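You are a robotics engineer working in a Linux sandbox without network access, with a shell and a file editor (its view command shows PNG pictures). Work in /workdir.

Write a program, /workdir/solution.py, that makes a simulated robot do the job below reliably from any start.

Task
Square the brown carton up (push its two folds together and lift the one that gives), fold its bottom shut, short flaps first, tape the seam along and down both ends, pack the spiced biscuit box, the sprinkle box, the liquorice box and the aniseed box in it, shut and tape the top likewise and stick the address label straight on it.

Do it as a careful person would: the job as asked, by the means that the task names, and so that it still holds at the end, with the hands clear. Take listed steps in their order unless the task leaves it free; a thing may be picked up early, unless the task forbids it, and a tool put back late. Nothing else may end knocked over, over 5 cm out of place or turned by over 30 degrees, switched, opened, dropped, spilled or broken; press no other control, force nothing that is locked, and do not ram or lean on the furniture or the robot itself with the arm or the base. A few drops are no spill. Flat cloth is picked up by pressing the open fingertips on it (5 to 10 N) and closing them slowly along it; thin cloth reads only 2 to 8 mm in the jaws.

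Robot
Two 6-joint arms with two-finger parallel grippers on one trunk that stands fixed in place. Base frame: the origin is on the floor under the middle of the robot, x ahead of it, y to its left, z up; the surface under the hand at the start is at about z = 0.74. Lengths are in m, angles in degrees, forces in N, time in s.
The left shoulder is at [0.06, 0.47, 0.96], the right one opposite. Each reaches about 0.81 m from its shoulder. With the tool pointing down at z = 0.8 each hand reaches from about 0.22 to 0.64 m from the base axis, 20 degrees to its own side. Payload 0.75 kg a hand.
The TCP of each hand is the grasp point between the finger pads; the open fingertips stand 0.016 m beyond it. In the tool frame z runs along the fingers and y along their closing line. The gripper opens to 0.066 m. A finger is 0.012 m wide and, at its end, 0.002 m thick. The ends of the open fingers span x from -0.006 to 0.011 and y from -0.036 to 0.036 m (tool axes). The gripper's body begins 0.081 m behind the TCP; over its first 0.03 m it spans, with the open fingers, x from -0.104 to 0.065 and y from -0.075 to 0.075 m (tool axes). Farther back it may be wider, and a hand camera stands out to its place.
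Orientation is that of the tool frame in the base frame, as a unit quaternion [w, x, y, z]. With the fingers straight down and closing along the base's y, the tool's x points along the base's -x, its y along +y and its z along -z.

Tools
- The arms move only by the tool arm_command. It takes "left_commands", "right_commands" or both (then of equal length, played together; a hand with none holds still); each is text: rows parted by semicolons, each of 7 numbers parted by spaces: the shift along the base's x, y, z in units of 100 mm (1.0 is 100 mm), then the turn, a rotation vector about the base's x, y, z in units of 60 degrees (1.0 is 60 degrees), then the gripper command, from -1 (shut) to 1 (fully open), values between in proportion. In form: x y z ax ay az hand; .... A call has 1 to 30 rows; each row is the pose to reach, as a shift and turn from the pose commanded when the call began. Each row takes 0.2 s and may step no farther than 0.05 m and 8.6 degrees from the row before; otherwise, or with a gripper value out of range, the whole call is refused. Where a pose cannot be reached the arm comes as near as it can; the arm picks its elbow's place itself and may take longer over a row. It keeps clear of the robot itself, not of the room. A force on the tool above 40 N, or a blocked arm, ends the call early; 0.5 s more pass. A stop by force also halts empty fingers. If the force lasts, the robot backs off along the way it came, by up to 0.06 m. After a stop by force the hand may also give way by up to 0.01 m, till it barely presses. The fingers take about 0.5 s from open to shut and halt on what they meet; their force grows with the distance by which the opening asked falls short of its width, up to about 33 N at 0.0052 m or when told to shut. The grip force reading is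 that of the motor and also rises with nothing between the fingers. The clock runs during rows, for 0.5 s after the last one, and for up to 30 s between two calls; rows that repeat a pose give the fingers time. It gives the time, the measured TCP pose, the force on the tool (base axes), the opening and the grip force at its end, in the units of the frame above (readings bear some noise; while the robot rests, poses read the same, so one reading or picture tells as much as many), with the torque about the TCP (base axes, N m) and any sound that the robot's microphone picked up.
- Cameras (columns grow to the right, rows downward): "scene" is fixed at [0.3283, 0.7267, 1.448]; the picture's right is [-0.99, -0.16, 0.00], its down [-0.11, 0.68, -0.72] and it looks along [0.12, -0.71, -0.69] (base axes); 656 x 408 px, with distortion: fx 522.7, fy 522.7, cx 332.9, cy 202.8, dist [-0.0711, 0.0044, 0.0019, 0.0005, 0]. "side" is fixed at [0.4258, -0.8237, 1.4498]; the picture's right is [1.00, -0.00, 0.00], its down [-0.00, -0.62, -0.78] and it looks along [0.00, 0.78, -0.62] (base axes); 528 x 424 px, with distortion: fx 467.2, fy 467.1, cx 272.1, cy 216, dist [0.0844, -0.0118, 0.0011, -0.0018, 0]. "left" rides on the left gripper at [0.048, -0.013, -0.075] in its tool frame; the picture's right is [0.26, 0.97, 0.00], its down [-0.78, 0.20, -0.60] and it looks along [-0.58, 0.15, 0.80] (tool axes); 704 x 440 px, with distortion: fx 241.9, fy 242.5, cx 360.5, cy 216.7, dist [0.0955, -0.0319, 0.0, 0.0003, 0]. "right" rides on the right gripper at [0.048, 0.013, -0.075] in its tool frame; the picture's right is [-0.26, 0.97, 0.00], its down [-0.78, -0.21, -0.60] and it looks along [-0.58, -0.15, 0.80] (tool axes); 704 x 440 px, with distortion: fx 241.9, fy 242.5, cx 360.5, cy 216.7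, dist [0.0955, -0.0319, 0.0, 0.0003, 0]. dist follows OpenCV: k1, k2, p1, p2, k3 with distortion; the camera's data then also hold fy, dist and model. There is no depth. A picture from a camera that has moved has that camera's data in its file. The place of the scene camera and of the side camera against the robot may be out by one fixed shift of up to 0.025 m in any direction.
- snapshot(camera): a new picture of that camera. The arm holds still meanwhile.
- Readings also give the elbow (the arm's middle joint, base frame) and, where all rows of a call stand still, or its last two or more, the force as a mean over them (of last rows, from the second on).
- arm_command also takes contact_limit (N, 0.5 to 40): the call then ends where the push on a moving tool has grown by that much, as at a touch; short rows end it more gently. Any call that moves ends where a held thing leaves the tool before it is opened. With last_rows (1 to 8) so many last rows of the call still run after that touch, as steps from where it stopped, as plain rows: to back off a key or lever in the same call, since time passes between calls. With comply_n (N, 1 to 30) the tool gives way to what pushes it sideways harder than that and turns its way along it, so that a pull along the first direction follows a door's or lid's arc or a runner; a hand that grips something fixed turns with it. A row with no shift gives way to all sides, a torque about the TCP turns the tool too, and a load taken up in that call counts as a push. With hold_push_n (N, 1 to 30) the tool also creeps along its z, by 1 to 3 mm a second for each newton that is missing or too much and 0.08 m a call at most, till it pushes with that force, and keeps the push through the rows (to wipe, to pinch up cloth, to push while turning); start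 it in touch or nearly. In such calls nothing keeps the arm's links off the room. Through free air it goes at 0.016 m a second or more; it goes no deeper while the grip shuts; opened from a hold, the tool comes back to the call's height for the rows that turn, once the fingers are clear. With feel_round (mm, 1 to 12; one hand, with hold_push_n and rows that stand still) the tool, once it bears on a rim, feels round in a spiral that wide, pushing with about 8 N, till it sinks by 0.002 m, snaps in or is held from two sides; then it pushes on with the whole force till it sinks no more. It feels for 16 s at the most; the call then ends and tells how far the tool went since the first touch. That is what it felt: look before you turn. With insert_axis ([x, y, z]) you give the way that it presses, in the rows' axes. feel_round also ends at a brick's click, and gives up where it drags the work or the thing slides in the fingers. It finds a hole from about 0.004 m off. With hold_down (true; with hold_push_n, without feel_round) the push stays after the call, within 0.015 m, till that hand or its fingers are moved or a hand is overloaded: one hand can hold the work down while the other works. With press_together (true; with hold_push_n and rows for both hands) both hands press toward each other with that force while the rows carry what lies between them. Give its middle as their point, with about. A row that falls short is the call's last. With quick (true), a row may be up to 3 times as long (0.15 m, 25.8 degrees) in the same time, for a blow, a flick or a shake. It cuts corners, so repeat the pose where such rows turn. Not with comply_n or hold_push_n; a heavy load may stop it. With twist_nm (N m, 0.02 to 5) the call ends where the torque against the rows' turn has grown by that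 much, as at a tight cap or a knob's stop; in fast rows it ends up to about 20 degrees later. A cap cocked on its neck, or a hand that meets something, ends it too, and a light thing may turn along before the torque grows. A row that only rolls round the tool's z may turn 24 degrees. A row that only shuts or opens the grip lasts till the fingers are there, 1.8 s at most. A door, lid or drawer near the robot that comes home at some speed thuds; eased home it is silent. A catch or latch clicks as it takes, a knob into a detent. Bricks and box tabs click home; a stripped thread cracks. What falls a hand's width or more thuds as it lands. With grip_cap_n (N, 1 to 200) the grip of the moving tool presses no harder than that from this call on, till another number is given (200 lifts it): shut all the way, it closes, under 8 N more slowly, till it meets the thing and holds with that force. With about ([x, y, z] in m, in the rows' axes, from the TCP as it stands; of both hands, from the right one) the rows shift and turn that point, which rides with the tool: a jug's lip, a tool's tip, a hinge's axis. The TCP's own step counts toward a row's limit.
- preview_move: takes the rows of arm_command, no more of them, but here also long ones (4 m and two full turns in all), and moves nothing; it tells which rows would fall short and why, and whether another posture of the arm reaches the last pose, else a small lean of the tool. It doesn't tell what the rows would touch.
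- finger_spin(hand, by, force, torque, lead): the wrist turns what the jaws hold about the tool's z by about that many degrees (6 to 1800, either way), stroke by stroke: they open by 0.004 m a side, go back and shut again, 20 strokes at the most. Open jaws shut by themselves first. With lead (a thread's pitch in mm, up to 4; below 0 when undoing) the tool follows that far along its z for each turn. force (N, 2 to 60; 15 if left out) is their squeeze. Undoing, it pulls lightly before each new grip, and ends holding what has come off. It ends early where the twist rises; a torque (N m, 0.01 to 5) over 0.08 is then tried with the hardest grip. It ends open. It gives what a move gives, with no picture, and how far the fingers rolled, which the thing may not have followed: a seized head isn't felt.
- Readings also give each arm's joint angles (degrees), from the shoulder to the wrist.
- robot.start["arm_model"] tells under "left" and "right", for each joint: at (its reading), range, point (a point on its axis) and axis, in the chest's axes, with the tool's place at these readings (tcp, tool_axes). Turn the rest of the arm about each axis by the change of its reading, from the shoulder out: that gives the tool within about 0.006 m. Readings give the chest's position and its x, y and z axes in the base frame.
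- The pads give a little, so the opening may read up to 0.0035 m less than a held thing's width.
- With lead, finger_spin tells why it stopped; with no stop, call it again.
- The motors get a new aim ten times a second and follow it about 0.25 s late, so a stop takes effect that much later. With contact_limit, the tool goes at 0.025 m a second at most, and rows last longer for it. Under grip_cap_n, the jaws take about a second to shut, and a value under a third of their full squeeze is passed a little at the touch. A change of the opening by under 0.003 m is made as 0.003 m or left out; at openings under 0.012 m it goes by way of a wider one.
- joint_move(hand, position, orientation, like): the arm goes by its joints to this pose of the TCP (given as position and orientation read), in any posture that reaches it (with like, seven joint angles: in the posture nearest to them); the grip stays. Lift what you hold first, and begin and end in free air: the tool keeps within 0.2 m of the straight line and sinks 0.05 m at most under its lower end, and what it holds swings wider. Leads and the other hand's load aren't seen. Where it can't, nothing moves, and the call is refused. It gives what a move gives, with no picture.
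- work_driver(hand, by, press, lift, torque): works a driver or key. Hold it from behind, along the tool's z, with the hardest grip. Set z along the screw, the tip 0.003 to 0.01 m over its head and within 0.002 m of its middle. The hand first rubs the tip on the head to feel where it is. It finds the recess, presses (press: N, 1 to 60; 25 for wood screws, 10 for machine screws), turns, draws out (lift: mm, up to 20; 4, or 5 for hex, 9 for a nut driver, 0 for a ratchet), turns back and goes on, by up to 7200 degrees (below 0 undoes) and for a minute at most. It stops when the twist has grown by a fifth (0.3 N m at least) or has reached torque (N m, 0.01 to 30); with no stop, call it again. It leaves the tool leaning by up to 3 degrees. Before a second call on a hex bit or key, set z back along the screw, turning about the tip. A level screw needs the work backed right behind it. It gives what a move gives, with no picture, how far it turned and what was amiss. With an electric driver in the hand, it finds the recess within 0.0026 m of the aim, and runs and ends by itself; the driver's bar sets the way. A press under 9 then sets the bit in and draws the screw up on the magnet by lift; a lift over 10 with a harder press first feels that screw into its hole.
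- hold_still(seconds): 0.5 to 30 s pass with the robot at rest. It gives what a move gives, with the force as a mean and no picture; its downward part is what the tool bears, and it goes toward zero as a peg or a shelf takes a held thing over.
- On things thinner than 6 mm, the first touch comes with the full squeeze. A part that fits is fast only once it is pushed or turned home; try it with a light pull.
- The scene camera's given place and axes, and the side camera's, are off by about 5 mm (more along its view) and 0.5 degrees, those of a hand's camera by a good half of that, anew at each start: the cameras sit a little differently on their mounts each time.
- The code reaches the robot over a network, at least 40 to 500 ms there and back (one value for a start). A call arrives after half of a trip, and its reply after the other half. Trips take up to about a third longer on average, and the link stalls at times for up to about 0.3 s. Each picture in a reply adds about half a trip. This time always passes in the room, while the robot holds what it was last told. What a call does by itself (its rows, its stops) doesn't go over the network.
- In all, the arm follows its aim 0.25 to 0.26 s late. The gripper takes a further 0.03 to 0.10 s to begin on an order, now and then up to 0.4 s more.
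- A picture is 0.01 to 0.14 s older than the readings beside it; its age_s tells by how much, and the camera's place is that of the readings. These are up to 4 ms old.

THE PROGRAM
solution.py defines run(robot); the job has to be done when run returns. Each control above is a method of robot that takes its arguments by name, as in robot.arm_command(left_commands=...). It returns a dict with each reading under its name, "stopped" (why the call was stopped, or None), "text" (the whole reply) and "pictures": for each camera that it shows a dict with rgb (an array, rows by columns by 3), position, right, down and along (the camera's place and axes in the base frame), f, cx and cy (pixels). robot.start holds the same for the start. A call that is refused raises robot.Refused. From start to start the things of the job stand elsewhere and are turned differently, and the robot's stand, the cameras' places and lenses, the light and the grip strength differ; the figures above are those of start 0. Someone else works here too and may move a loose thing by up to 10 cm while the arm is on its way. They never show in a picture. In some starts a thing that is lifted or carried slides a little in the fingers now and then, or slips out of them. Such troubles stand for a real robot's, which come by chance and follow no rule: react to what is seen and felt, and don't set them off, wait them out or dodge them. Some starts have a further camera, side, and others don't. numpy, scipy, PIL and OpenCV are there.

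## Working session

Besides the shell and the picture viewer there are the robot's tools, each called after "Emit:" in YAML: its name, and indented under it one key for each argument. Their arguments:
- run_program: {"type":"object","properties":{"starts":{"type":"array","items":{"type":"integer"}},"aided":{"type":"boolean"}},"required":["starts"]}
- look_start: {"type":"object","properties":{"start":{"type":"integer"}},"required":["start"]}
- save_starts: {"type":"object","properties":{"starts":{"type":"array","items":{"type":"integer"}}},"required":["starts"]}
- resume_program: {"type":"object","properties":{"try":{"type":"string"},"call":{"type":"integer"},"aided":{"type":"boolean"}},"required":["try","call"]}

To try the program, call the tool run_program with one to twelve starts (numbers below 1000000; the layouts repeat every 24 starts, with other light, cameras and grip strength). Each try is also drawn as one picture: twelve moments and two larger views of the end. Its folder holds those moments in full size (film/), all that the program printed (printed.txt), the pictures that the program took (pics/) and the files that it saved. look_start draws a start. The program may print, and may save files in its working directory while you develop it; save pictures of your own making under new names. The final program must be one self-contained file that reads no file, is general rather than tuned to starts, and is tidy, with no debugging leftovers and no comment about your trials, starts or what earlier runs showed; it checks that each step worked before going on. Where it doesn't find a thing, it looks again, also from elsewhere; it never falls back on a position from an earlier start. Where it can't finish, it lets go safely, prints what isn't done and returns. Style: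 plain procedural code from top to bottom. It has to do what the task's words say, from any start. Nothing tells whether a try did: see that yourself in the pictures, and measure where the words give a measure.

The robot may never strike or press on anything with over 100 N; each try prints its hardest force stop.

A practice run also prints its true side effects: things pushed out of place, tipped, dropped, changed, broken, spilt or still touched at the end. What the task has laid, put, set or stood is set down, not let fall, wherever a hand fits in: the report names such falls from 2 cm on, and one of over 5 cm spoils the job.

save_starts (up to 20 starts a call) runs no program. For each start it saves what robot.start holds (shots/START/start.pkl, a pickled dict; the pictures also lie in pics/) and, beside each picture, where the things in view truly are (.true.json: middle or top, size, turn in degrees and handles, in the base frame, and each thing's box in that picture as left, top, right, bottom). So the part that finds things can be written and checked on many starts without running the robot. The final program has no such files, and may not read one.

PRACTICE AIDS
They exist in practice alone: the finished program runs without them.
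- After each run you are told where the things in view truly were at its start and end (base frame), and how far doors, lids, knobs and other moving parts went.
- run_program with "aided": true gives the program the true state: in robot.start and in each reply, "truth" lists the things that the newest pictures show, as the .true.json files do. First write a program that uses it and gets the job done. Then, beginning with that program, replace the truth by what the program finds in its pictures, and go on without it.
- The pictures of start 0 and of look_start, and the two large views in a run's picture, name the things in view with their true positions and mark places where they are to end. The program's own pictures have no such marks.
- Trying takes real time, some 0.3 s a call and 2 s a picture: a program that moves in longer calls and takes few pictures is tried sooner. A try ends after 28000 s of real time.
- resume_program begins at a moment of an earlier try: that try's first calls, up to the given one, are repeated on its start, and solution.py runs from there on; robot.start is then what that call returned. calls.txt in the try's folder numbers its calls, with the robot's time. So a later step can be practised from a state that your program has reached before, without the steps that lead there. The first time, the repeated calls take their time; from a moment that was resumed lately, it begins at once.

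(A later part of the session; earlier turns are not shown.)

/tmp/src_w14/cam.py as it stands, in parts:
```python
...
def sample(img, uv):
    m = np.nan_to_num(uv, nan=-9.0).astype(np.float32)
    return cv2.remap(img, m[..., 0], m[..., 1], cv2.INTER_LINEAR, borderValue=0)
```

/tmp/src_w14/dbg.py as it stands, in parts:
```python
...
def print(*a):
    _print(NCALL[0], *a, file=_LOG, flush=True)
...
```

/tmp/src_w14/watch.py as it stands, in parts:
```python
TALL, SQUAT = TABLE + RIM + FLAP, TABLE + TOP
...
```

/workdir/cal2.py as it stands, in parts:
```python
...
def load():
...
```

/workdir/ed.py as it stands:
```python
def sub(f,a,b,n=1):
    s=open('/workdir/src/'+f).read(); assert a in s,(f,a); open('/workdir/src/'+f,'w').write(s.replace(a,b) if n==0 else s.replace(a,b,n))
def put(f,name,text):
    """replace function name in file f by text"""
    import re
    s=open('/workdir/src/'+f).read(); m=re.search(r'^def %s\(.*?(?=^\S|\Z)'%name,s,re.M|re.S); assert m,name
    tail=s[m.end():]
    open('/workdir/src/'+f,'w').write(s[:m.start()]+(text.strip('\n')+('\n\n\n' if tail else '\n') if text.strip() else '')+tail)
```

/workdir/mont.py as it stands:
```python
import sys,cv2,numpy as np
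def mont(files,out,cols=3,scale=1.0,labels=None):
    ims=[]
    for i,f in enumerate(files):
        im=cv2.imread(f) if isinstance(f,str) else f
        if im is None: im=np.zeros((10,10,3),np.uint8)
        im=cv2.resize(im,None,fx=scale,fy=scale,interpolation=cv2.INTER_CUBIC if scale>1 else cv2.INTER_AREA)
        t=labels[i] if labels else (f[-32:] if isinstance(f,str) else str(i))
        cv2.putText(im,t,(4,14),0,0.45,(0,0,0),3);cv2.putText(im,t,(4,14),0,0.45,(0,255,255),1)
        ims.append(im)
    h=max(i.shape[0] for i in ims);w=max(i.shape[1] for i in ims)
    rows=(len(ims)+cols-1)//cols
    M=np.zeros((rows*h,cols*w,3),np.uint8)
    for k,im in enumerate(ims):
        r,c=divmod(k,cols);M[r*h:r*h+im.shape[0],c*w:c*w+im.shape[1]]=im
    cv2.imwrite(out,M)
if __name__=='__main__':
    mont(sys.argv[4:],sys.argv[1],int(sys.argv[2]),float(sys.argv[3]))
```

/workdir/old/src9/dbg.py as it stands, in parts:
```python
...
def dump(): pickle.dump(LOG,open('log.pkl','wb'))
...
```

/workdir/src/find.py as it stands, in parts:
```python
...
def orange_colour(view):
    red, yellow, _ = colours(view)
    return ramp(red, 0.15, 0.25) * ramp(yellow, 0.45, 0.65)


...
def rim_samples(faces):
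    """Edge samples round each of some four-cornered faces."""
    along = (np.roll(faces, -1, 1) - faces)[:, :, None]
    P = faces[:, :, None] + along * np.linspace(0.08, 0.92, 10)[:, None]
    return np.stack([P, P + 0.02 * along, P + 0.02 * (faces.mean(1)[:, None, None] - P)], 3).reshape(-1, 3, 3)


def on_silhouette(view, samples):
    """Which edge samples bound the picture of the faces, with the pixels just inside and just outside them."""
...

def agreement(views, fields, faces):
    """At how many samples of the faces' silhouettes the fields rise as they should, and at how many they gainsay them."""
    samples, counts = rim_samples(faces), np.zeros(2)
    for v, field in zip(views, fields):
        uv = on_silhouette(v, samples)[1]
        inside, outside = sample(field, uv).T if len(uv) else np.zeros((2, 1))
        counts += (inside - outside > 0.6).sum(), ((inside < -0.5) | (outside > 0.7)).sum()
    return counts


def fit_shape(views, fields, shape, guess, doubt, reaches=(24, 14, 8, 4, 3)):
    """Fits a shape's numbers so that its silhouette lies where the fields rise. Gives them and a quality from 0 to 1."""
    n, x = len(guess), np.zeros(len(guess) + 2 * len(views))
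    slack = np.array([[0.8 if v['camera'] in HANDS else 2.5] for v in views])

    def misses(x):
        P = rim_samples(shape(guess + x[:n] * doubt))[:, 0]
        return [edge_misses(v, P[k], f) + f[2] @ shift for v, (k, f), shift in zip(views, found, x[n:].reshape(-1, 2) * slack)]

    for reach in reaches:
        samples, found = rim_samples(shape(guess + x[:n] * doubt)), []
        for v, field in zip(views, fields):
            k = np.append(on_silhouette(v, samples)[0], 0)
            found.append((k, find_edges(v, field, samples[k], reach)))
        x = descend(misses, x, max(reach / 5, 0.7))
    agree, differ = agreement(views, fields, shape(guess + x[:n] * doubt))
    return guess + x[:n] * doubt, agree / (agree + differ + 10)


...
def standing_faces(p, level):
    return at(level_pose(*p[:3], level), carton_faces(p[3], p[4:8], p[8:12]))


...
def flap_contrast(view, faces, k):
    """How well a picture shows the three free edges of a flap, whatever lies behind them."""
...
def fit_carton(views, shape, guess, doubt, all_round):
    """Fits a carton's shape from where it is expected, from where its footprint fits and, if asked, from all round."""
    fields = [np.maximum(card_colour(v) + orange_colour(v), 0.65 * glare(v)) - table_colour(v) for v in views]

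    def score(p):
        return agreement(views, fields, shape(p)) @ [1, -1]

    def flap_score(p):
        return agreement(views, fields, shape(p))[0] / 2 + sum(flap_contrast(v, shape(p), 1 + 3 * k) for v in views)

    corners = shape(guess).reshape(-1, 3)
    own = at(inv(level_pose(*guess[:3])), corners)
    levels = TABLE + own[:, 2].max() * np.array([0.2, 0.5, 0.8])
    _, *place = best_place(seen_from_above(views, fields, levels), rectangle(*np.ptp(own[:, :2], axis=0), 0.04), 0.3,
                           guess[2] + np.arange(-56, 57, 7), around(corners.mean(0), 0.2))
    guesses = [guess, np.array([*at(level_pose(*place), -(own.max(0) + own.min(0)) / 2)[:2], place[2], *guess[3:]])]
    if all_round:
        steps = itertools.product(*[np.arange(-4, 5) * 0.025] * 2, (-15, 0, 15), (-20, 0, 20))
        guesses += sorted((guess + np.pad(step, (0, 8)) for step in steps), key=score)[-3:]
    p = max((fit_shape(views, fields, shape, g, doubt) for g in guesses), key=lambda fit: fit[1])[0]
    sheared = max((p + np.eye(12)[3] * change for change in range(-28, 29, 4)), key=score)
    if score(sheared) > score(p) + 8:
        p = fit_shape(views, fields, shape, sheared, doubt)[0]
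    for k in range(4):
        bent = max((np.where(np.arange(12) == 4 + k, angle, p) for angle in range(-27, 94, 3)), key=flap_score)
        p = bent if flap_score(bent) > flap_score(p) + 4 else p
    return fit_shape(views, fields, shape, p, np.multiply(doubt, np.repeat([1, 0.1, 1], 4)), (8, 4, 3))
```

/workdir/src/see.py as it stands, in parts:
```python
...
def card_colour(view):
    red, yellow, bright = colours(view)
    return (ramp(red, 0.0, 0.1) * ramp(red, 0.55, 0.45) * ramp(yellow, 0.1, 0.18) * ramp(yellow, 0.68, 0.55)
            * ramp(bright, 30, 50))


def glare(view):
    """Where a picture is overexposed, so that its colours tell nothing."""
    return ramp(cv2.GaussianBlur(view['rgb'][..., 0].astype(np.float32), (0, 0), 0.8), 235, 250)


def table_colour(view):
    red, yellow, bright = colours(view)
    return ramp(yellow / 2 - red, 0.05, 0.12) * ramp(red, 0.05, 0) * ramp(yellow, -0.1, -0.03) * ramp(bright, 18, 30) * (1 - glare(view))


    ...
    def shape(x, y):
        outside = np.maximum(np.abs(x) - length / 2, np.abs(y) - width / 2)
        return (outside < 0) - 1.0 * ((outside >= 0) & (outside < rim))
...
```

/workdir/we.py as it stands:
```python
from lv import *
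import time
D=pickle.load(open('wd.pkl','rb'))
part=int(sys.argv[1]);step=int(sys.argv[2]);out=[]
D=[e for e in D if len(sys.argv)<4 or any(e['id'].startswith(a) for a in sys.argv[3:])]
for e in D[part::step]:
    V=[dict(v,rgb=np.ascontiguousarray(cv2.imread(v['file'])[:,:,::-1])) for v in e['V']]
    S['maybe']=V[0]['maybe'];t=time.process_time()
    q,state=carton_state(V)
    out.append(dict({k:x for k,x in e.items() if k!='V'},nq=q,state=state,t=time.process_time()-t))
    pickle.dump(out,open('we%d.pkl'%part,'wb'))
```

```bash
cd /workdir && cat > wf.py <<'E'
from lv import *
D=[e for e in pickle.load(open('wd.pkl','rb')) if e['kind']!='lying' and e['q']>0.7]
def agree3(views, fields, faces):
    samples, counts = rim_samples(faces), np.zeros(3)
    for v, field in zip(views, fields):
        uv = on_silhouette(v, samples)[1]
        inside, outside = sample(field, uv).T if len(uv) else np.zeros((2, 1))
        counts += (inside - outside > 0.6).sum(), (inside < -0.5).sum(), (outside > 0.7).sum()
    return counts
ANG=np.arange(-27,94,3)
out=[];part=int(sys.argv[1])
for e in D[part::2]:
    V=[dict(v,rgb=np.ascontiguousarray(cv2.imread(v['file'])[:,:,::-1])) for v in e['V']]
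    level={'tall':TALL,'squat':SQUAT}[e['kind']]
    p=np.array([*e['old'],*([0]*4 if level==TALL else [90]*4)],float);p[:2]/=1000
    p[4:8]=np.where(np.isfinite(e['fl']),e['fl'],p[4:8])
    fs=[np.maximum(card_colour(v) + orange_colour(v), 0.65 * glare(v)) - table_colour(v) for v in V]
    R=[]
    for k in range(4):
        r=[]
        for a in ANG:
            q=p.copy();q[4+k]=a;F=standing_faces(q,level)
            r.append([sum(flap_contrast(v,F,1+3*k) for v in V),*agree3(V,fs,F)])
        R.append(r)
    out.append(dict(id=e['id'],R=np.array(R,np.float32),fl=e['fl'],old=e['old'],tag=e['tag'],maybe=e['V'][0]['maybe']))
pickle.dump(out,open('wf%d.pkl'%part,'wb'))
E
export OMP_NUM_THREADS=1; time (python3 wf.py 0 & python3 wf.py 1; wait)
cat > wg.py <<'E'
import pickle,numpy as np
O=pickle.load(open('wf0.pkl','rb'))+pickle.load(open('wf1.pkl','rb'))
ANG=np.arange(-27,94,3)
def test(w):
    m=[]
    for e in O:
        sc=e['R']@w;r=[]
        for k in range(4):
            near=np.abs(ANG-e['fl'][k])<(7 if k<2 else 15)
            r.append(sc[k][~near].max()-sc[k][near].max() if near.any() else -99)
        m.append(r)
    m=np.array(m)
    return [(int((m[:,s]>0).sum()),int((m[:,s]>4).sum()),int((m[:,s]>10).sum())) for s in (slice(0,2),slice(2,4))]
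for a in (0.25,0.5,0.8):
    for b in (0,0.5,1):
        print(a,b,[test([1,a,-b,-c]) for c in (0,0.15,0.3)])
E
python3 wg.py
```

```text
0.25 0 [[(8, 0, 0), (33, 19, 4)], [(10, 1, 0), (33, 18, 5)], [(12, 4, 0), (40, 18, 5)]]
0.25 0.5 [[(6, 0, 0), (23, 9, 4)], [(8, 1, 0), (23, 9, 5)], [(12, 3, 0), (27, 11, 5)]]
0.25 1 [[(4, 1, 0), (13, 8, 4)], [(6, 1, 0), (14, 7, 5)], [(9, 4, 0), (19, 7, 5)]]
0.5 0 [[(7, 2, 0), (22, 13, 4)], [(7, 2, 0), (20, 14, 4)], [(10, 4, 1), (21, 13, 4)]]
0.5 0.5 [[(5, 2, 0), (17, 8, 4)], [(6, 2, 0), (18, 8, 4)], [(8, 3, 1), (18, 7, 4)]]
0.5 1 [[(5, 2, 0), (15, 8, 4)], [(6, 2, 0), (14, 8, 4)], [(7, 3, 1), (14, 7, 4)]]
0.8 0 [[(6, 2, 1), (23, 11, 4)], [(7, 2, 1), (21, 11, 4)], [(7, 4, 2), (25, 11, 4)]]
0.8 0.5 [[(6, 2, 1), (20, 8, 4)], [(6, 2, 1), (18, 9, 4)], [(7, 3, 2), (20, 9, 4)]]
0.8 1 [[(7, 2, 1), (19, 7, 4)], [(6, 3, 1), (17, 7, 4)], [(7, 4, 2), (19, 7, 4)]]
real	4m25.610s
user	8m42.596s
sys	0m2.622s
```

```bash
cd /workdir && cat > a.py <<'E'
from ed import *
put('find.py','agreement','''def agreement(views, fields, faces):
    """Counts the samples of the faces' silhouettes where the fields rise as they should, are low inside, and are high outside."""
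    samples, counts = rim_samples(faces), np.zeros(3)
    for v, field in zip(views, fields):
        uv = on_silhouette(v, samples)[1]
        inside, outside = sample(field, uv).T if len(uv) else np.zeros((2, 1))
        counts += (inside - outside > 0.6).sum(), (inside < -0.5).sum(), (outside > 0.7).sum()
    return counts
''')
sub('find.py','''    agree, differ = agreement(views, fields, shape(guess + x[:n] * doubt))
    return guess + x[:n] * doubt, agree / (agree + differ + 10)''','''    counts = agreement(views, fields, shape(guess + x[:n] * doubt))
    return guess + x[:n] * doubt, counts[0] / (counts.sum() + 10)''')
sub('find.py','shape(p)) @ [1, -1]','shape(p)) @ [1, -1, -1]')
sub('find.py','agreement(views, fields, shape(p))[0] / 2 +','agreement(views, fields, shape(p)) @ [0.3, -1, 0] +')
sub('find.py','flap_score(p) + 4','flap_score(p) + (4 if k < 2 else 8)')
E
python3 a.py; export OMP_NUM_THREADS=1; (python3 we.py 0 2 118 121 124 103 & python3 we.py 1 2 118 121 124 103; wait) > /dev/null 2>&1 &
sleep 1; cat src/mot.py
```

```text
HANDS = ('left', 'right')
OPEN, SHUT = 0.066, 0.0
STICKING = np.array([0.24, 0.42, 0.38, 0.15, 0.11, 0.28])
SAG = np.array([0.0, 2.2, 1.5, 2.5, 1.65, 0.0])
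S = {}


def call(name, **args):
    """One call to the robot; its readings are kept."""
    reply = getattr(S['robot'], name)(**args)
    if 'left_position' in reply:
        S['read'] = reply
    return reply


def read_pose(h):
    return pose(S['read'][h + '_position'], from_quat(S['read'][h + '_orientation']))


def read_joints(h):
    return np.delete(np.array(S['read'][h + '_joint angles']), 2)


def correction(h, q, offset):
    """From where the motors say a hand is to where it is. An offset holds six joint angles and the base's shift."""
    return shifted(fk(h, q + offset[:6]), offset[6:] / 1000) @ inv(fk(h, q))


def tool(h):
    return correction(h, read_joints(h), S['offset'][h]) @ read_pose(h)


def force(h):
    return np.array(S['read'][h + '_ft_force'])


def opening(h):
    return S['read'][h + '_grip_width']


def levers(h, q):
    """How far the TCP rises per radian of each joint."""
    z = fk(h, q)[2, 3]
    return np.array([fk(h, q + d)[2, 3] - z for d in np.eye(6) * 0.1]) / np.radians(0.1)


def postures(h, T):
    return ik(h, shifted(T, -S['offset'][h][6:] / 1000))


def reached(h, q):
    return shifted(fk(h, q), S['offset'][h][6:] / 1000)


def nearest_joints(h, T, near):
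    """The joint angles for a pose that lie nearest to given ones, or None. A straight wrist keeps the roll that it has."""
    q = min(postures(h, T), key=lambda q: np.abs(q - near).sum(), default=None)
    if q is not None and abs(q[4]) < 1:
        roll = near[3] - q[3]
        q[3:] = near[3], q[4] * np.cos(np.radians(roll)), (q[5] - roll + 180) % 360 - 180
    return q


def aim_here(h):
    S['aim'][h], S['q'][h] = tool(h), read_joints(h) + S['offset'][h][:6]


def holding_pose(h):
    """The commanded pose under which a free arm rests where it is."""
    return fk(h, read_joints(h) + SAG * levers(h, read_joints(h)))


def begin(robot):
    S.clear()
    S.update(robot=robot, read=robot.start, aim={}, sent={}, grip={}, q={}, lead={}, offset={}, mount={}, carried={})
    for h in HANDS:
        S['offset'][h], S['grip'][h], S['lead'][h] = np.zeros(9), OPEN, np.zeros(6)
        S['sent'][h] = holding_pose(h)
        aim_here(h)
    S['mount'] = {camera: np.zeros(6) for camera in robot.start['pictures']}


def with_allowance(h, T):
    """The pose to command so that the soft, sticky joints come to rest at T."""
    q = nearest_joints(h, within_reach(h, T, 0.601), S['q'][h])
    if q is None:
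        return inv(correction(h, S['q'][h] - S['offset'][h][:6], S['offset'][h])) @ T
    S['lead'][h] = np.clip(S['lead'][h] + 2 * (q - S['q'][h]), -STICKING, STICKING)
    S['q'][h] = q
    return fk(h, q - S['offset'][h][:6] + S['lead'][h] + SAG * levers(h, q))


def play(rows, **options):
    """Sends rows of (pose, opening) per hand. False if the motion was cut short."""
    count = len(next(iter(rows.values())))
    for first in range(0, count, 30):
        texts, sent = {}, {}
        for h, own in rows.items():
            A = B = S['sent'][h]
            lines = []
            for T, w in own[first:first + 30]:
                T = with_allowance(h, T)
                size = max(np.linalg.norm((T - B)[:3, 3]) / 0.0495, np.linalg.norm(rotvec(T[:3, :3] @ B[:3, :3].T)) / 8.5)
                B = between(B, T, 1 / max(size, 1.0))
                row = (*(10 * (B - A)[:3, 3]), *(rotvec(B[:3, :3] @ A[:3, :3].T) / 60), np.clip(w / 0.033 - 1, -1, 1))
                lines.append(' '.join('%.4f' % v for v in row))
            texts[h + '_commands'], sent[h] = ';'.join(lines), B
        reply = call('arm_command', **texts, **options)
        cut = bool(reply['stopped']) or 'out of reach' in reply['text'] and max(apart(T, read_pose(h)) for h, T in sent.items()) > 0.035
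        for h, own in rows.items():
            S['aim'][h], S['grip'][h] = own[first:first + 30][-1]
            S['sent'][h] = sent[h]
            q = nearest_joints(h, S['aim'][h], read_joints(h))
            S['q'][h] = S['q'][h] if q is None else q
            if cut:
                S['sent'][h] = read_pose(h) if reply['stopped'] else holding_pose(h)
                aim_here(h)
        if cut:
            return False
    return True


def go(*stations, step=0.04, turn=7.5, rest=0, may_stop=False, **options):
    """Moves through stations: dicts of hand -> pose and hand_grip -> opening. False if it was stopped and may be."""
    used = [h for h in HANDS if any(h in s or h + '_grip' in s for s in stations)]
    now = {h: (S['aim'][h], S['grip'][h]) for h in used}
    rows = {h: [] for h in used}
    for s in stations:
        goal = {h: (s.get(h, now[h][0]), s.get(h + '_grip', now[h][1])) for h in used}
        n = s.get('rows', 1)
        for h in used:
            A, B = now[h][0], goal[h][0]
            n = max(n, np.linalg.norm(B[:3, 3] - A[:3, 3]) / s.get('step', step),
                    np.linalg.norm(rotvec(B[:3, :3] @ A[:3, :3].T)) / s.get('turn', turn))
        n = int(np.ceil(n - 1e-6))
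        for h in used:
            rows[h] += [(between(now[h][0], goal[h][0], k / n), goal[h][1]) for k in range(1, n + 1)]
        now = goal
    for h in used:
        rows[h] += [now[h]] * rest
    done = play(rows, **options)
    if not done and not may_stop:
        raise RuntimeError('a move was cut short: %s' % (S['read']['stopped'] or 'out of reach'))
    return done


def leeway(h, q, poses):
    """The least room to the joints' ends and to a straight wrist while an arm follows poses from the angles q."""
    least, A = 30.0, reached(h, q)
    for B in poses:
        for s in (0.25, 0.5, 0.75, 1):
            q, before = nearest_joints(h, between(A, B, s), q), q
            if q is None or np.abs(q - before).max() > 60:
                return -1.0
            least = min(least, (q - JOINT_LO).min(), (JOINT_HI - q).min(), abs(q[4]))
        A = B
    return least


def posture(h, T, ahead=()):
    """The best joint angles for a pose from which further poses are to follow, or None. A wrist that needs no flip is preferred."""
    return max(postures(h, T), key=lambda q: min(leeway(h, q, [T, *ahead]), 12) + 1.5 * np.sign(q[4]), default=None)


def within_reach(h, T, reach=0.582):
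    """The pose, drawn toward the shoulder as far as is needed."""
    wrist = T[:3, 3] - T[:3, 2] * HAND - SHOULDER[h] - S['offset'][h][6:] / 1000
    spare = np.sqrt(max(reach ** 2 - wrist[2] ** 2, 0.01)) / np.linalg.norm(wrist[:2])
    return shifted(T, min(spare - 1, 0) * wrist * [1, 1, 0])


def raised(h, T, height):
    return within_reach(h, shifted(T, max(height - T[2, 3], 0) * UP)) if T[2, 3] < height else T


def lifted(h, q, height):
    """Joint angles with the shoulder raised until the hand is at least at a height."""
    for _ in range(2):
        q = q - np.eye(6)[1] * np.clip(np.degrees((reached(h, q)[2, 3] - height) / min(levers(h, q)[1], -0.1)), 0, 30)
    return q


def swing(ends, height):
    """Stations along which arms go from one set of joint angles to another."""
    n = 1
    for h, (a, b) in ends.items():
        way = [fk(h, lifted(h, a + (b - a) * s, height)) for s in np.linspace(0, 1, 9)]
        n = max(n, np.abs(b - a).max() / 12)
        for A, B in zip(way, way[1:]):
            n = max(n, 8 * np.linalg.norm((B - A)[:3, 3]) / 0.04, 8 * np.linalg.norm(rotvec(B[:3, :3] @ A[:3, :3].T)) / 7.5)
    return [{'step': 0.05, 'turn': 8.5, **{h: reached(h, lifted(h, a + (b - a) * s, height)) for h, (a, b) in ends.items()}}
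            for s in np.linspace(0, 1, int(np.ceil(n)) + 1)[1:]]


def above(h, q, height):
    """The joint angles after a hand has risen to a height: straight up, or by the shoulder where the wrist would balk."""
    up = raised(h, reached(h, q), height)
    if leeway(h, q, [up]) > np.clip(leeway(h, q, [reached(h, q)]) - 1, 0, 10):
        return nearest_joints(h, up, q)
    return np.clip(lifted(h, q, height), JOINT_LO + 2, JOINT_HI - 2)


def route(joints, height):
    """Stations that lift hands to a height and swing them there to over given joint angles."""
    up, ends, flips = {}, {}, []
    for h, q in joints.items():
        a, b = above(h, S['q'][h], height), above(h, q, height)
        up[h], ends[h] = reached(h, a), (a, b)
        if a[4] * b[4] < 0:
            before, after = a + (b - a) * a[4] / (a[4] - b[4]) + np.outer([14, -14], np.eye(6)[4]) * np.sign(a[4])
            flips += swing({h: (a, before)}, height) + swing({h: (before, after)}, height)
            ends[h] = after, b
    return [up, *flips, *swing(ends, height)]


def crowding(h, stations):
    """By how much an arm and its load come nearer to the larger things on their way than is safe, or than they are at its ends."""
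    poses = [S['aim'][h]] + [s[h] for s in stations if h in s]
    load = S['carried'][h]['points'] if h in S['carried'] else np.zeros((0, 3))
    clouds = [np.vstack([arm_points(h, T), at(T, load)]) for A, B in zip(poses, poses[1:]) for T in (A, between(A, B, 0.5), B)]
    gaps = [[distance_to(solid, points).min() for points in clouds] for solid in obstacles()]
    return sum(max(min(0.025, d[0] - 0.005, d[-1] - 0.005) - min(d), 0) for d in gaps)


def travel(goals, height, ahead=None, **last):
    """Takes hands to their goals by way of a height, or of a greater one where that is needed to keep clear."""
    joints = {h: posture(h, T, (ahead or {}).get(h, ())) for h, T in goals.items()}
    if any(q is None for q in joints.values()):
        raise RuntimeError('a place is out of reach')
    routes = []
    for extra in (0, 0.05, 0.1, 0.16, 0.22):
        stations = route(joints, height + extra) + [dict(goals, step=0.025, **last)]
        crowded = sum(crowding(h, stations) for h in goals)
        routes.append((crowded + 0.02 * extra, extra, stations))
        if not crowded:
            break
    go(*min(routes)[2], rest=1)


def untwist(h):
    """Rolls a straight wrist back and bends it a little, by its joints, since rows can only bend it the way that it is rolled."""
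    q = read_joints(h)
    if abs(q[4]) < 7:
        q[3:] = 0, 12, np.clip((q[3] + q[5] + 180) % 360 - 180, -170, 170)
        q = lifted(h, q, tool(h)[2, 3] + 0.005)
        S['sent'][h] = T = fk(h, q)
        x, y, z, w = Rot.from_matrix(T[:3, :3]).as_quat()
        call('joint_move', hand=h, position=T[:3, 3].tolist(), orientation=[w, x, y, z], like=np.insert(q, 2, 0).tolist())
        aim_here(h)


def backed(T, distance):
    return shifted(T, -distance * T[:3, 2])


def grasp(h, T, width):
    """Goes on to a pose with open fingers and shuts them there."""
    go({h + '_grip': 0.05, 'rows': 2}, {h: T}, step=0.015, rest=1)
    settle({h: T})
    go({h + '_grip': SHUT, 'rows': 4})
    dprint('grasp %.1f' % (opening(h) * 1000))
    check_grip(h, width)


def holds(h, width):
    return max(width - 0.005, 0.0005) < opening(h) < width + 0.005


def check_grip(h, width):
    if not holds(h, width):
        raise RuntimeError('the %s hand does not hold what it should' % h)


def release(h, distance=0.05, gap=0.04):
    go({h + '_grip': gap, 'rows': 3}, {h: backed(S['aim'][h], distance)}, step=0.02)


def settle(goals, tolerance=0.0015, tries=2):
    """Makes up for the sag and friction of the joints, in free air."""
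    for _ in range(tries):
        if max(np.linalg.norm((T - tool(h))[:3, 3]) for h, T in goals.items()) < tolerance:
            return
        for h in goals:
            shift, turn = (tool(h) - S['aim'][h])[:3, 3], tool(h)[:3, :3] @ S['aim'][h][:3, :3].T
            if np.linalg.norm(shift) > 0.008 or np.linalg.norm(rotvec(turn)) > 2.5:
                S['sent'][h] = pose(S['sent'][h][:3, 3] + shift, turn @ S['sent'][h][:3, :3])
                aim_here(h)
        go(steer(goals, gain=0.9, limit=0.05), rest=1)


def press_down(h, T, newtons):
    """Sinks a hand toward a pose under the surface until it pushes with a force."""
    for _ in range(10):
        if force(h)[2] > newtons and tool(h)[2, 3] < T[2, 3] + 0.014:
            return
        go(steer({h: T}, limit=0.006), rest=1)


def camera_pose(view, offset, mount):
    T = view['read'] @ small_pose(mount)
    return T if offset is None else correction(view['camera'], view['q'], offset) @ T


def look(camera):
    view = make_view(call('snapshot', camera=camera)['pictures'][camera])
    view.update(camera=camera, read=view['T'])
    if camera in HANDS:
        view.update(q=read_joints(camera), opening=opening(camera), tool=read_pose(camera))
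    view['T'] = camera_pose(view, S['offset'].get(camera), S['mount'][camera])
    return view


def look_round():
    return [look(camera) for camera in S['mount']]


def steer(goals, free=None, gain=0.7, limit=0.004):
    """One step that moves each hand's aim by what it is off its goal; a free direction is left as it is."""
    station = {}
    for h, T in goals.items():
        miss = T[:3, 3] - tool(h)[:3, 3]
        if free is not None:
            miss -= free * (miss @ free)
        turn = np.clip(rotvec(T[:3, :3] @ tool(h)[:3, :3].T) * gain, -700 * limit, 700 * limit)
        A = S['aim'][h]
        station[h] = pose(A[:3, 3] + np.clip(gain * miss, -limit, limit), cv2.Rodrigues(np.radians(turn))[0] @ A[:3, :3])
    return station
```

```bash
cd /workdir; pgrep -af we.py; ls -la we0.pkl we1.pkl; grep -n "flap_score\|0.7).sum" src/find.py
```

```text
-rw-r--r-- 1 agent agent 16764 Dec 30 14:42 we0.pkl
-rw-r--r-- 1 agent agent 15157 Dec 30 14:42 we1.pkl
81:        counts += (inside - outside > 0.6).sum(), (inside < -0.5).sum(), (outside > 0.7).sum()
238:    def flap_score(p):
255:        bent = max((np.where(np.arange(12) == 4 + k, angle, p) for angle in range(-27, 94, 3)), key=flap_score)
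256:        p = bent if flap_score(bent) > flap_score(p) + (4 if k < 2 else 8) else p
```

```bash
cd /workdir && cat src/pack.py
```

```text
BOXES = {'spiced biscuit box': np.array([0.14, 0.055, 0.04]), 'sprinkle box': np.array([0.11, 0.055, 0.04]),
         'liquorice box': np.array([0.075, 0.05, 0.03]), 'aniseed box': np.array([0.08, 0.045, 0.032])}
SLOTS = dict(zip(BOXES, (0.023, -0.02, 0.024, -0.022)))
PARKING = {'left': ((0.26, 0.6), (0.26, 0.58), (0.42, 0.33)), 'right': ((0.38, 0.56), (-0.3, -0.15), (0.44, -0.2)),
           'beyond': ((0.58, 0.7), (-0.2, 0.0), (0.62, -0.08))}
GENTLE = 11
DECK = (pose([-0.35, 0, 0]), (1.02, 2.0, 0.86))


def lattice(xs, ys, zs, n=4):
    return np.array(list(itertools.product(*[np.linspace(*r, n) for r in (xs, ys, zs)])))


@functools.cache
def hand_points(gap):
    """Points on a hand's fingers, rail, cameras and wrist, in the tool frame."""
    fingers = [(x, s * (gap / 2 + y), 0.016 - d) for d in np.linspace(0, 0.085, 8) for s in (1, -1)
               for x in (-0.003 - 0.4 * min(d, 0.05), 0.008 + 0.27 * d) for y in (0, 0.002 + 0.4 * min(d, 0.06))]
    return np.vstack([fingers, lattice((-0.025, 0.025), (-0.075, 0.075), (-0.095, -0.075), 5),
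                      lattice((0.03, 0.063), (-0.025, 0.025), (-0.1, -0.072), 3),
                      lattice((-0.12, -0.05), (-0.022, 0.022), (-0.14, -0.095), 3),
                      lattice((-0.033, 0.033), (-0.033, 0.033), (-0.22, -0.1), 4)])


def distance_to(solid, points):
    """How far points lie outside a cuboid, given by the pose of its base's middle and its size."""
    B, size = solid
    return (np.abs(at(inv(B), points) - [0, 0, size[2] / 2]) - np.array(size) / 2).max(-1)


def deck_room(h, T):
    """How far an open hand is from the robot's deck, as the motors reckon it."""
    return min([distance_to(DECK, at(fk(h, q - S['offset'][h][:6]), hand_points(OPEN))).min() for q in postures(h, T)[:1]] or [0])


def can_follow(h, poses, least=6):
    return (max(np.linalg.norm(T[:3, 3] - T[:3, 2] * HAND - SHOULDER[h]) for T in poses) < 0.595
            and any(leeway(h, q, poses) > least for q in postures(h, poses[0])))


def box_holds(size):
    """Ways to hold a box across its width, the plainest first: the hand in the box's frame, and a roll allowed at the grasp."""
    holds = []
    for lean, roll, along in itertools.product(range(0, 51, 5), (0, -10, 10), (0, size[0] / 2 - 0.018)):
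        M = ry(np.radians(lean)) @ frame(-UP, x=[1, 0, 0])
        tip = np.array([along - 0.008 * np.tan(np.radians(lean)), 0, max(size[2] - 0.022, 0.011)])
        holds.append((lean / 5 + abs(roll) / 2 + 5 * (along > 0), pose(tip - M @ [0.003, 0, 0.016], M), roll))
    return [hold[1:] for hold in sorted(holds, key=lambda hold: hold[0])]


def on_box(B, size, hold, roll):
    middle = [0, 0, size[2] / 2]
    return B @ pose(middle, rx(np.radians(roll))) @ inv(pose(middle)) @ hold


def arm_points(h, T):
    """Points on an open hand and on the forearm behind it."""
    forearm = [np.linspace(*fk(h, q, True)[1:], 8) + 0.04 * d for q in postures(h, T)[:1] for d in np.vstack([np.eye(3), -np.eye(3)])]
    return np.vstack([at(T, hand_points(OPEN)), *forearm])


def obstacles():
    """The cuboids round the carton, the label feeder and the board that stands behind them, once they are known."""
    if 'stations' not in S:
        return []
    board = pose([S['label'][0, 3] + 0.28, 0.05, TABLE]), (0.4, 0.6, 0.35)
    return [carton_solid(*S['maybe'][0]), feeder(), board]


def ways_to_pick(B, size, others, carton):
    """Each hand, box pose and hold with which a box can be taken from among other things."""
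    far = max(B[0, 3] + 0.07, 0.65)
    for hold, roll in box_holds(size):
        for h, F in itertools.product(HANDS, (B, B @ pose([0, 0, 0], rz(np.pi)))):
            T = on_box(F, size, hold, roll)
            points, way = at(T, hand_points(OPEN)), [backed(T, 0.09), backed(T, 0.045), T, shifted(T, 0.02 * UP)]
            if (points[:, 0].max() < far and all(distance_to(o, points).min() > 0.004 for o in others) and deck_room(h, T) > 0.004
                    and can_follow(h, way) and min(distance_to(carton, arm_points(h, A)).min() for A in way) > 0.012):
                yield h, F, hold, roll


def slot_level(name):
    """The height of what lies under a box in the carton: the boxes go in two layers of two."""
    k = list(BOXES).index(name)
    return S['boxes'][list(BOXES)[k - 2]][1][2] if k > 1 else 0.0


def way_in(h, E, name, hold):
    """A hand's poses that bring a box down between the flaps to its slot, or None if there is no room."""
    size, edge, level = S['boxes'][name][1], SLOTS[name], slot_level(name)
    side, M = np.sign(edge), rz(np.radians(-90 * MIRROR[h]))
    for y in (0.04, 0.03, 0.02, 0.01):
        fits = []
        for tilt in range(19, 32, 2):
            roll = ry(np.radians(-tilt * side))
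            T = pose(np.array([edge, y, level + CARD - RIM]) + roll @ [side * size[1] / 2, 0, 0], roll @ M) @ hold
            inside = at(T, hand_points(size[1] + 0.008))
            room = [SHORT / 2, LONG / 2] - np.abs(inside[inside[:, 2] < RIM + FLAP + 0.005, :2]).max(0)
            fits.append((min(room[0], 0.008) if room[1] > 0.008 else 0, -tilt, T))
        room, _, T = max(fits)
        way = [pose([0, y, RIM + FLAP + z], M) @ hold for z in (0.015, -0.02)]
        way = [E @ A for A in way + [shifted(T, z * UP) for z in (0.115 - level, 0.02, 0.001)]]
        if room > 0.004 and y - size[0] / 2 > -0.032 and can_follow(h, way):
            return way
    return None


def carton_solid(level, p):
    F = level_pose(*p[:3])
    own = at(inv(F), carton_shape(level)(p).reshape(-1, 3))
    return F @ pose([*(own.max(0) + own.min(0))[:2] / 2, 0]), (*np.ptp(own[:, :2], axis=0), own[:, 2].max())


def other_things(name):
    """The cuboids round the tape gun, the label feeder and the other boxes that are still to be packed."""
    gun = shifted(S['tape gun'], (TABLE - GUN_LEVEL) * UP), (0.31, 0.13, 0.058)
    return [gun, feeder()] + [box for other, box in S['boxes'].items() if other != name and other not in S['packed']]


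def look_for_box(name):
    last = S['boxes'][name][0]
    S['boxes'][name] = search(name, lambda views: max(find_box(views, name, last), find_box(views, name), key=lambda fit: fit[2]), last[:3, 3])


def take_box(name, plan_for):
    """Picks a box up gently, in the plainest way for which there is a plan. Gives hand, hold and plan, or None."""
    B, size = S['boxes'][name]
    for h, F, hold, roll in ways_to_pick(B, size, other_things(name), carton_solid(*S['maybe'][0])):
        plan = plan_for(h, hold)
        if plan is not None:
            break
    else:
        return None
    T = on_box(F, size, hold, roll)
    travel({h: backed(T, 0.09)}, headroom() + 0.03, {h: [T]}, **{h + '_grip': OPEN})
    seen, lying, quality = find_box(look_round(), name, B)
    seen = min(seen, seen @ pose([0, 0, 0], rz(np.pi)), key=lambda A: apart(A, F))
    dprint('box %s %s %.2f %.0f' % (name, h, quality, apart(seen, F) * 1000))
    if quality < 0.6 or apart(seen, F) > 0.03 or lying[1] != size[1]:
        look_for_box(name)
        raise RuntimeError('the %s is not where it was' % name)
    T = on_box(seen, size, hold, roll)
    go({h: backed(T, 0.045)}, step=0.02, rest=1)
    settle({h: backed(T, 0.045)})
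    go({h: T}, step=0.01, rest=1)
    go({h + '_grip': SHUT, 'rows': 3}, grip_cap_n=GENTLE, rest=3)
    dprint('gripped %.1f %.1f' % (opening(h) * 1000, S['read'][h + '_finger_force']))
    check_grip(h, size[1])
    S['carried'][h] = {'width': size[1], 'points': at(inv(hold), footprint(pose([0, 0, 0]), size)),
                       'put back': lambda: put_down(h, T @ inv(hold), size, hold)}
    go({h: raised(h, T, T[2, 3] + 0.07)}, step=0.012)
    check_grip(h, size[1])
    return h, hold, plan


def let_go_of_box(h, size):
    check_grip(h, size[1])
    del S['carried'][h]
    go({h + '_grip': min(size[1] + 0.011, OPEN), 'rows': 3}, {h: backed(S['aim'][h], 0.03)}, step=0.008, grip_cap_n=200)


def put_in(h, way, size):
    travel({h: way[0]}, way[0][2, 3], {h: way})
    settle({h: way[0]}, 0.002)
    check_carton()
    check_grip(h, size[1])
    go(*[{h: T} for T in way[1:-1]], step=0.015, rest=1)
    dprint('low')
    go({h: way[-1]}, step=0.007, rest=1)
    dprint('down')
    let_go_of_box(h, size)
    go({h: shifted(way[2], 0.01 * UP)}, {h: way[1]}, {h: way[0]}, step=0.02)


def put_down(h, B, size, hold):
    T = B @ hold
    travel({h: shifted(T, 0.06 * UP)}, min(S['aim'][h][2, 3], headroom() + 0.08), {h: [T]})
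    go({h: shifted(T, 0.02 * UP), 'step': 0.02}, {h: T}, step=0.007, rest=1)
    let_go_of_box(h, size)
    go({h: backed(T, 0.06)})


def draw_nearer(B, size):
    """Hooks the shut fingers over the far side of a box that lies too far off, and draws its nearer end round toward the shoulder."""
    h = min(HANDS, key=lambda h: np.linalg.norm(B[:3, 3] - SHOULDER[h]))
    out = unit((B[:3, 3] - SHOULDER[h]) * [1, 1, 0])
    signs = np.where(out @ B[:3, :2] > 0, 1, -1)
    edge = at(B, [-signs[0] * (size[0] / 2 - 0.014), signs[1] * size[1] / 2, size[2]])
    pull, turn = -unit(signs[1] * B[:3, 1] + 0.6 * out), 0.2 * signs[0] * signs[1]
    for lean in np.radians(range(15, 46, 5)):
        M = frame(np.tan(lean) * rz(-turn) @ out - UP, x=-UP)
        start = pose(edge - 0.012 * pull - M @ [0.013, 0, -0.004], M)
        if can_follow(h, [start]):
            break
    start = within_reach(h, start, 0.585)
    way = [pose(edge + 0.05 * s * pull, rz(2 * s * turn)) @ shifted(start, -edge) for s in np.linspace(0, 1, 6)]
    way = [within_reach(h, T, 0.585) for T in way]
    travel({h: shifted(start, 0.03 * UP)}, 0.98, {h: way}, **{h + '_grip': SHUT})
    settle({h: shifted(start, 0.03 * UP)})
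    go({h: start}, step=0.006, rest=1)
    dprint('hook %.0f %s' % (np.degrees(lean), mm((tool(h) - start)[:3, 3])))
    go(*[{h: T} for T in way], step=0.006, rest=1)
    dprint('hooked %s' % mm((tool(h) - way[-1])[:3, 3]))
    go({h: within_reach(h, shifted(way[-1], 0.06 * UP - 0.01 * pull))}, step=0.015)


def footprint(B, size):
    return at(B, lattice(*(size[:2, None] * [-0.5, 0.5]), (0.005, 0.005), 6)[::6])


def in_the_way(B, size):
    """Whether a box lies where the carton and the hands are going to be."""
    points, (level, p) = footprint(B, size), S['maybe'][0]
    moves = np.linspace(0, 1, 4) if level == TABLE and p[3] < 15 else [0]
    goal = np.array([*station('flat')[:2, 3], 0, *p[3:]])
    return (((points - S['shift'])[:, :2] < [0.545, 0.225]).all(1).any()
            or any(distance_to(carton_solid(level, p + s * (goal - p)), points).min() < 0.008 * (s > 0) for s in moves))


def ways_beside(where, name, B, size):
    """The first few ways to take a box while the open carton stands at a station."""
    return itertools.islice(ways_to_pick(B, size, other_things(name), (station(where), (2 * SIDE + 0.02, 2 * END + 0.02, 0.19))), 12)


def packing_station(name, B, size):
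    """The station at which the carton is to stand while a box is taken from a place and packed, or None."""
    for where in ('pack', 'pack aside'):
        if any(way_in(h, station(where, SQUAT), name, hold) for h, _, hold, _ in ways_beside(where, name, B, size)):
            return where
    return None


def parking_place(h, name, hold):
    """A free place where a hand can set a box down for later, or None. The right side is free only while packing."""
    (lying, size), solids = S['boxes'][name], other_things(name)
    zone = 'beyond' if h == 'right' and S['maybe'][0][0] != SQUAT else h
    if zone == 'beyond' and lying[1, 3] > -0.04:
        return None
    xs, ys, best = PARKING[zone]
    spots = sorted(itertools.product(np.arange(*xs, 0.02), np.arange(*ys, 0.02)), key=lambda p: np.linalg.norm(np.subtract(p, best)))
    for gap, (x, y), turn in itertools.product((0.04, 0.022), spots, (0, 30, -30, 60, -60, 90)):
        B = level_pose(x, y, 180 + turn + np.degrees(np.arctan2(y - SHOULDER[h][1], x - SHOULDER[h][0])))
        T, points = B @ hold, footprint(B, size)
        if (x >= clear_of_shoulder(h, B[:3, 3]) - 0.02 and all(distance_to(o, points).min() > gap for o in solids)
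                and on_table(footprint(B, size + 0.02)) and (zone == 'right' or not in_the_way(B, size))
                and all(distance_to(o, at(T, hand_points(OPEN))).min() > 0.006 for o in [carton_solid(*S['maybe'][0]), *solids])
                and deck_room(h, T) > 0.006 and can_follow(h, [shifted(T, 0.05 * UP), T])
                and (zone == 'beyond' or packing_station(name, B, size) == 'pack')):
            return B
    return None


def set_aside(name):
    """Moves a box to a free place, or else draws it nearer so that it can be taken."""
    B, size = S['boxes'][name]
    taken = take_box(name, lambda h, hold: parking_place(h, name, hold))
    if taken:
        h, hold, place = taken
        put_down(h, place, size, hold)
        S['boxes'][name] = place, size
    else:
        draw_nearer(B, size)
        look_for_box(name)
        dprint('now %s %.0f' % (mm(S['boxes'][name][0][:2, 3]), yaw_of(S['boxes'][name][0])))


def make_room(name):
    """Sees that a box is out of the way and can be taken later. One that is left to the right hand is seen to while packing."""
    B, size = S['boxes'][name]
    if not in_the_way(B, size) and (B[1, 3] < 0 or packing_station(name, B, size)
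                                    or any(h == 'right' for h, *_ in ways_beside('pack aside', name, B, size))):
        return True
    set_aside(name)
    return False


def colour_inside(view, E, name):
    """The area inside the carton that shows a box's colour, as a share of the box's top."""
    level = slot_level(name) + S['boxes'][name][1][2] - RIM
    uv = project(view, at(E, lattice((-0.075, 0.075), (-0.11, 0.11), (level, level), 30)[::30]))[None]
    red, yellow, bright = colours(view)
    field = BOX_COLOURS[name](view)
    if name == 'liquorice box':
        field = (yellow < 0.55 * np.median(sample(yellow, uv))) & (red < np.median(sample(red, uv))) & (bright < np.median(sample(bright, uv)))
    return sample(field * view['clear'], uv).mean() * 0.15 * 0.22 / np.prod(BOXES[name][:2])


def lies_in_carton(E, name, least):
    """Looks into the carton for a box, of whose top at least a share has to show."""
    travel({'left': sighting('left', at(E, [0, 0.03, 0.25]), at(E, [0, 0.03, -RIM]), 20)}, headroom() + 0.02, left_grip=OPEN)
    share = colour_inside(look('left'), E, name)
    dprint('inside %.2f' % share)
    if share > least:
        S['packed'].append(name)
    return share > least


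def pack(name):
    E, (B, size) = watch()[0], S['boxes'][name]
    if S.pop('lifted', None) == name and lies_in_carton(E, name, 0.28):
        return True
    if not bring_to(packing_station(name, B, size) or ('pack' if B[1, 3] > 0.05 else 'pack aside'), 0.025):
        return False
    S['lifted'] = name
    taken = take_box(name, lambda h, hold: way_in(h, E, name, hold))
    if not taken:
        set_aside(name)
        return False
    h, _, way = taken
    put_in(h, way, size)
    if h == 'right':
        travel({h: REST[h]}, headroom())
    return lies_in_carton(E, name, 0.12)
```

```bash
cd /workdir && for s in 29 34; do echo "--- $s"; grep -n -B7 -A3 "STOP" runs/124_start$s/log.txt | sed -e 's/ | C\[.*F\[/ F[/' | cut -c1-170; done; echo; for s in 28 29 30 32 34 35 41; do echo "-- $s: $(grep -c . runs/124_start$s/log.txt)"; grep "Trouble" runs/124_start$s/log.txt | cut -c1-120; done
```

```text
--- 29
149-414   bare [0.   0.   0.01 0.  ] F[-5  4 -3][-1  0 -2]
150-415   low F[ 0 -1 -1][-3  1 -1]
151-416   down F[ 0 -1  2][-1  0  0]
152-420   inside 0.65 F[ 2 -2  2][-2  0  0]
153-420 == 12 pack the liquorice box t=687
154-425   watch q0.92 squat [384 32] y-0 a1 [-1  1  0 -1] ERR 4 -1 y-0.9 F[5 0 1][-2  0 -1]
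155-430   box liquorice box left 0.95 5 F[0 0 2][-2  0  0]
156:432   STOP stopped in row 6 (left hand): the force on the tool passed its limit at 48 N (the readings are from after the 
157-432 Trouble: a move was cut short: stopped in row 6 (left hand): the force on the tool passed its limit at 48 N (the readings are from after the stop); the commanded 
158-443   watch q0.92 squat [384 33] y-0 a1 [-1  1  1 -1] ERR 5 0 y-0.6 F[-6  1 -1][-6 -2 -1]
159-445   inside 0.05 F[ 1 -1  1][-4 -1 -1]
--
162-460   search liquorice box 0.88 F[ 3 -2  2][-2  0 -1]
163-460 Trouble: the liquorice box is not where it was
164-471   watch q0.91 squat [383 33] y-0 a1 [-1  1  1 -1] ERR 4 -0 y-0.7 F[-7  1 -2][-6 -1 -2]
165-473   inside 0.10 F[ 0 -1  2][-6 -1 -2]
166-478   watch q0.91 squat [384 33] y-0 a1 [-1  1  1 -1] ERR 4 -0 y-0.7 F[ 6 -2  1][-3  0  0]
167-483   box liquorice box left 0.95 0 F[ 0 -1  1][-2 -1  0]
168-487   gripped 49.0 9.2 F[1 0 5][-2  0  0]
169:488   STOP stopped in row 6 (left hand): the held thing left the tool; the commanded pose is now the measured one
170-488 Trouble: a move was cut short: stopped in row 6 (left hand): the held thing left the tool; the commanded pose is now the measured one
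171-499   watch q0.93 squat [384 33] y-0 a1 [-1  1  0 -1] ERR 5 0 y-0.6 F[-5  0 -2][-6 -2 -1]
172-501   inside 0.04 F[ 1 -1  2][-5 -1 -1]
--- 34
118-262    . 2 97 -32 | -1 113 -43 | 12 131 -64 | 325 -162 F-2 M0.69 
119-263    . 3 97 -65 | -1 113 -73 | 11 130 -93 | 325 -162 F-2 M0.67 
120-264    . 4 101 -43 | -2 112 -60 | 10 130 -79 | 325 -162 F-7 M0.65 
121-265    . 5 101 -42 | -1 110 -56 | 11 131 -73 | 325 -162 F-4 M0.40 
122-266    . 5 101 -41 | 1 113 -52 | 15 134 -65 | 325 -162 F-2 M0.27 
123-267    . 5 101 -40 | 0 117 -50 | 18 141 -61 | 325 -162 F-2 M0.34 
124-268    . 5 141 -35 | 0 143 -41 | 12 146 -45 | 325 -162 F-6 M0.25 snap
125:274   STOP stopped in row 8 (right hand): the force on the tool passed its limit at 40 N (the readings are from after the
126-274 Trouble: a move was cut short: stopped in row 8 (right hand): the force on the tool passed its limit at 40 N (the readings are from after the stop); the commanded
127-287   watch q0.84 tall [385 -98] y48 a-1 [88 89 86 88] ERR -4 -0 y-0.1 F[-6  2 -3][-6  1 -2]
128-290   cover 0.87 45 25 F[ 5 -3  1][-8  0 -3]

-- 28: 272
-- 29: 288
432 Trouble: a move was cut short: stopped in row 6 (left hand): the force on the tool passed its limit at 48 N (the rea
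460 Trouble: the liquorice box is not where it was
488 Trouble: a move was cut short: stopped in row 6 (left hand): the held thing left the tool; the commanded pose is now
-- 30: 284
-- 32: 261
-- 34: 311
274 Trouble: a move was cut short: stopped in row 8 (right hand): the force on the tool passed its limit at 40 N (the re
-- 35: 277
121 Trouble: the carton did not open
-- 41: 292
387 Trouble: the spiced biscuit box is not where it was
761 Trouble: the label is not to be seen
```

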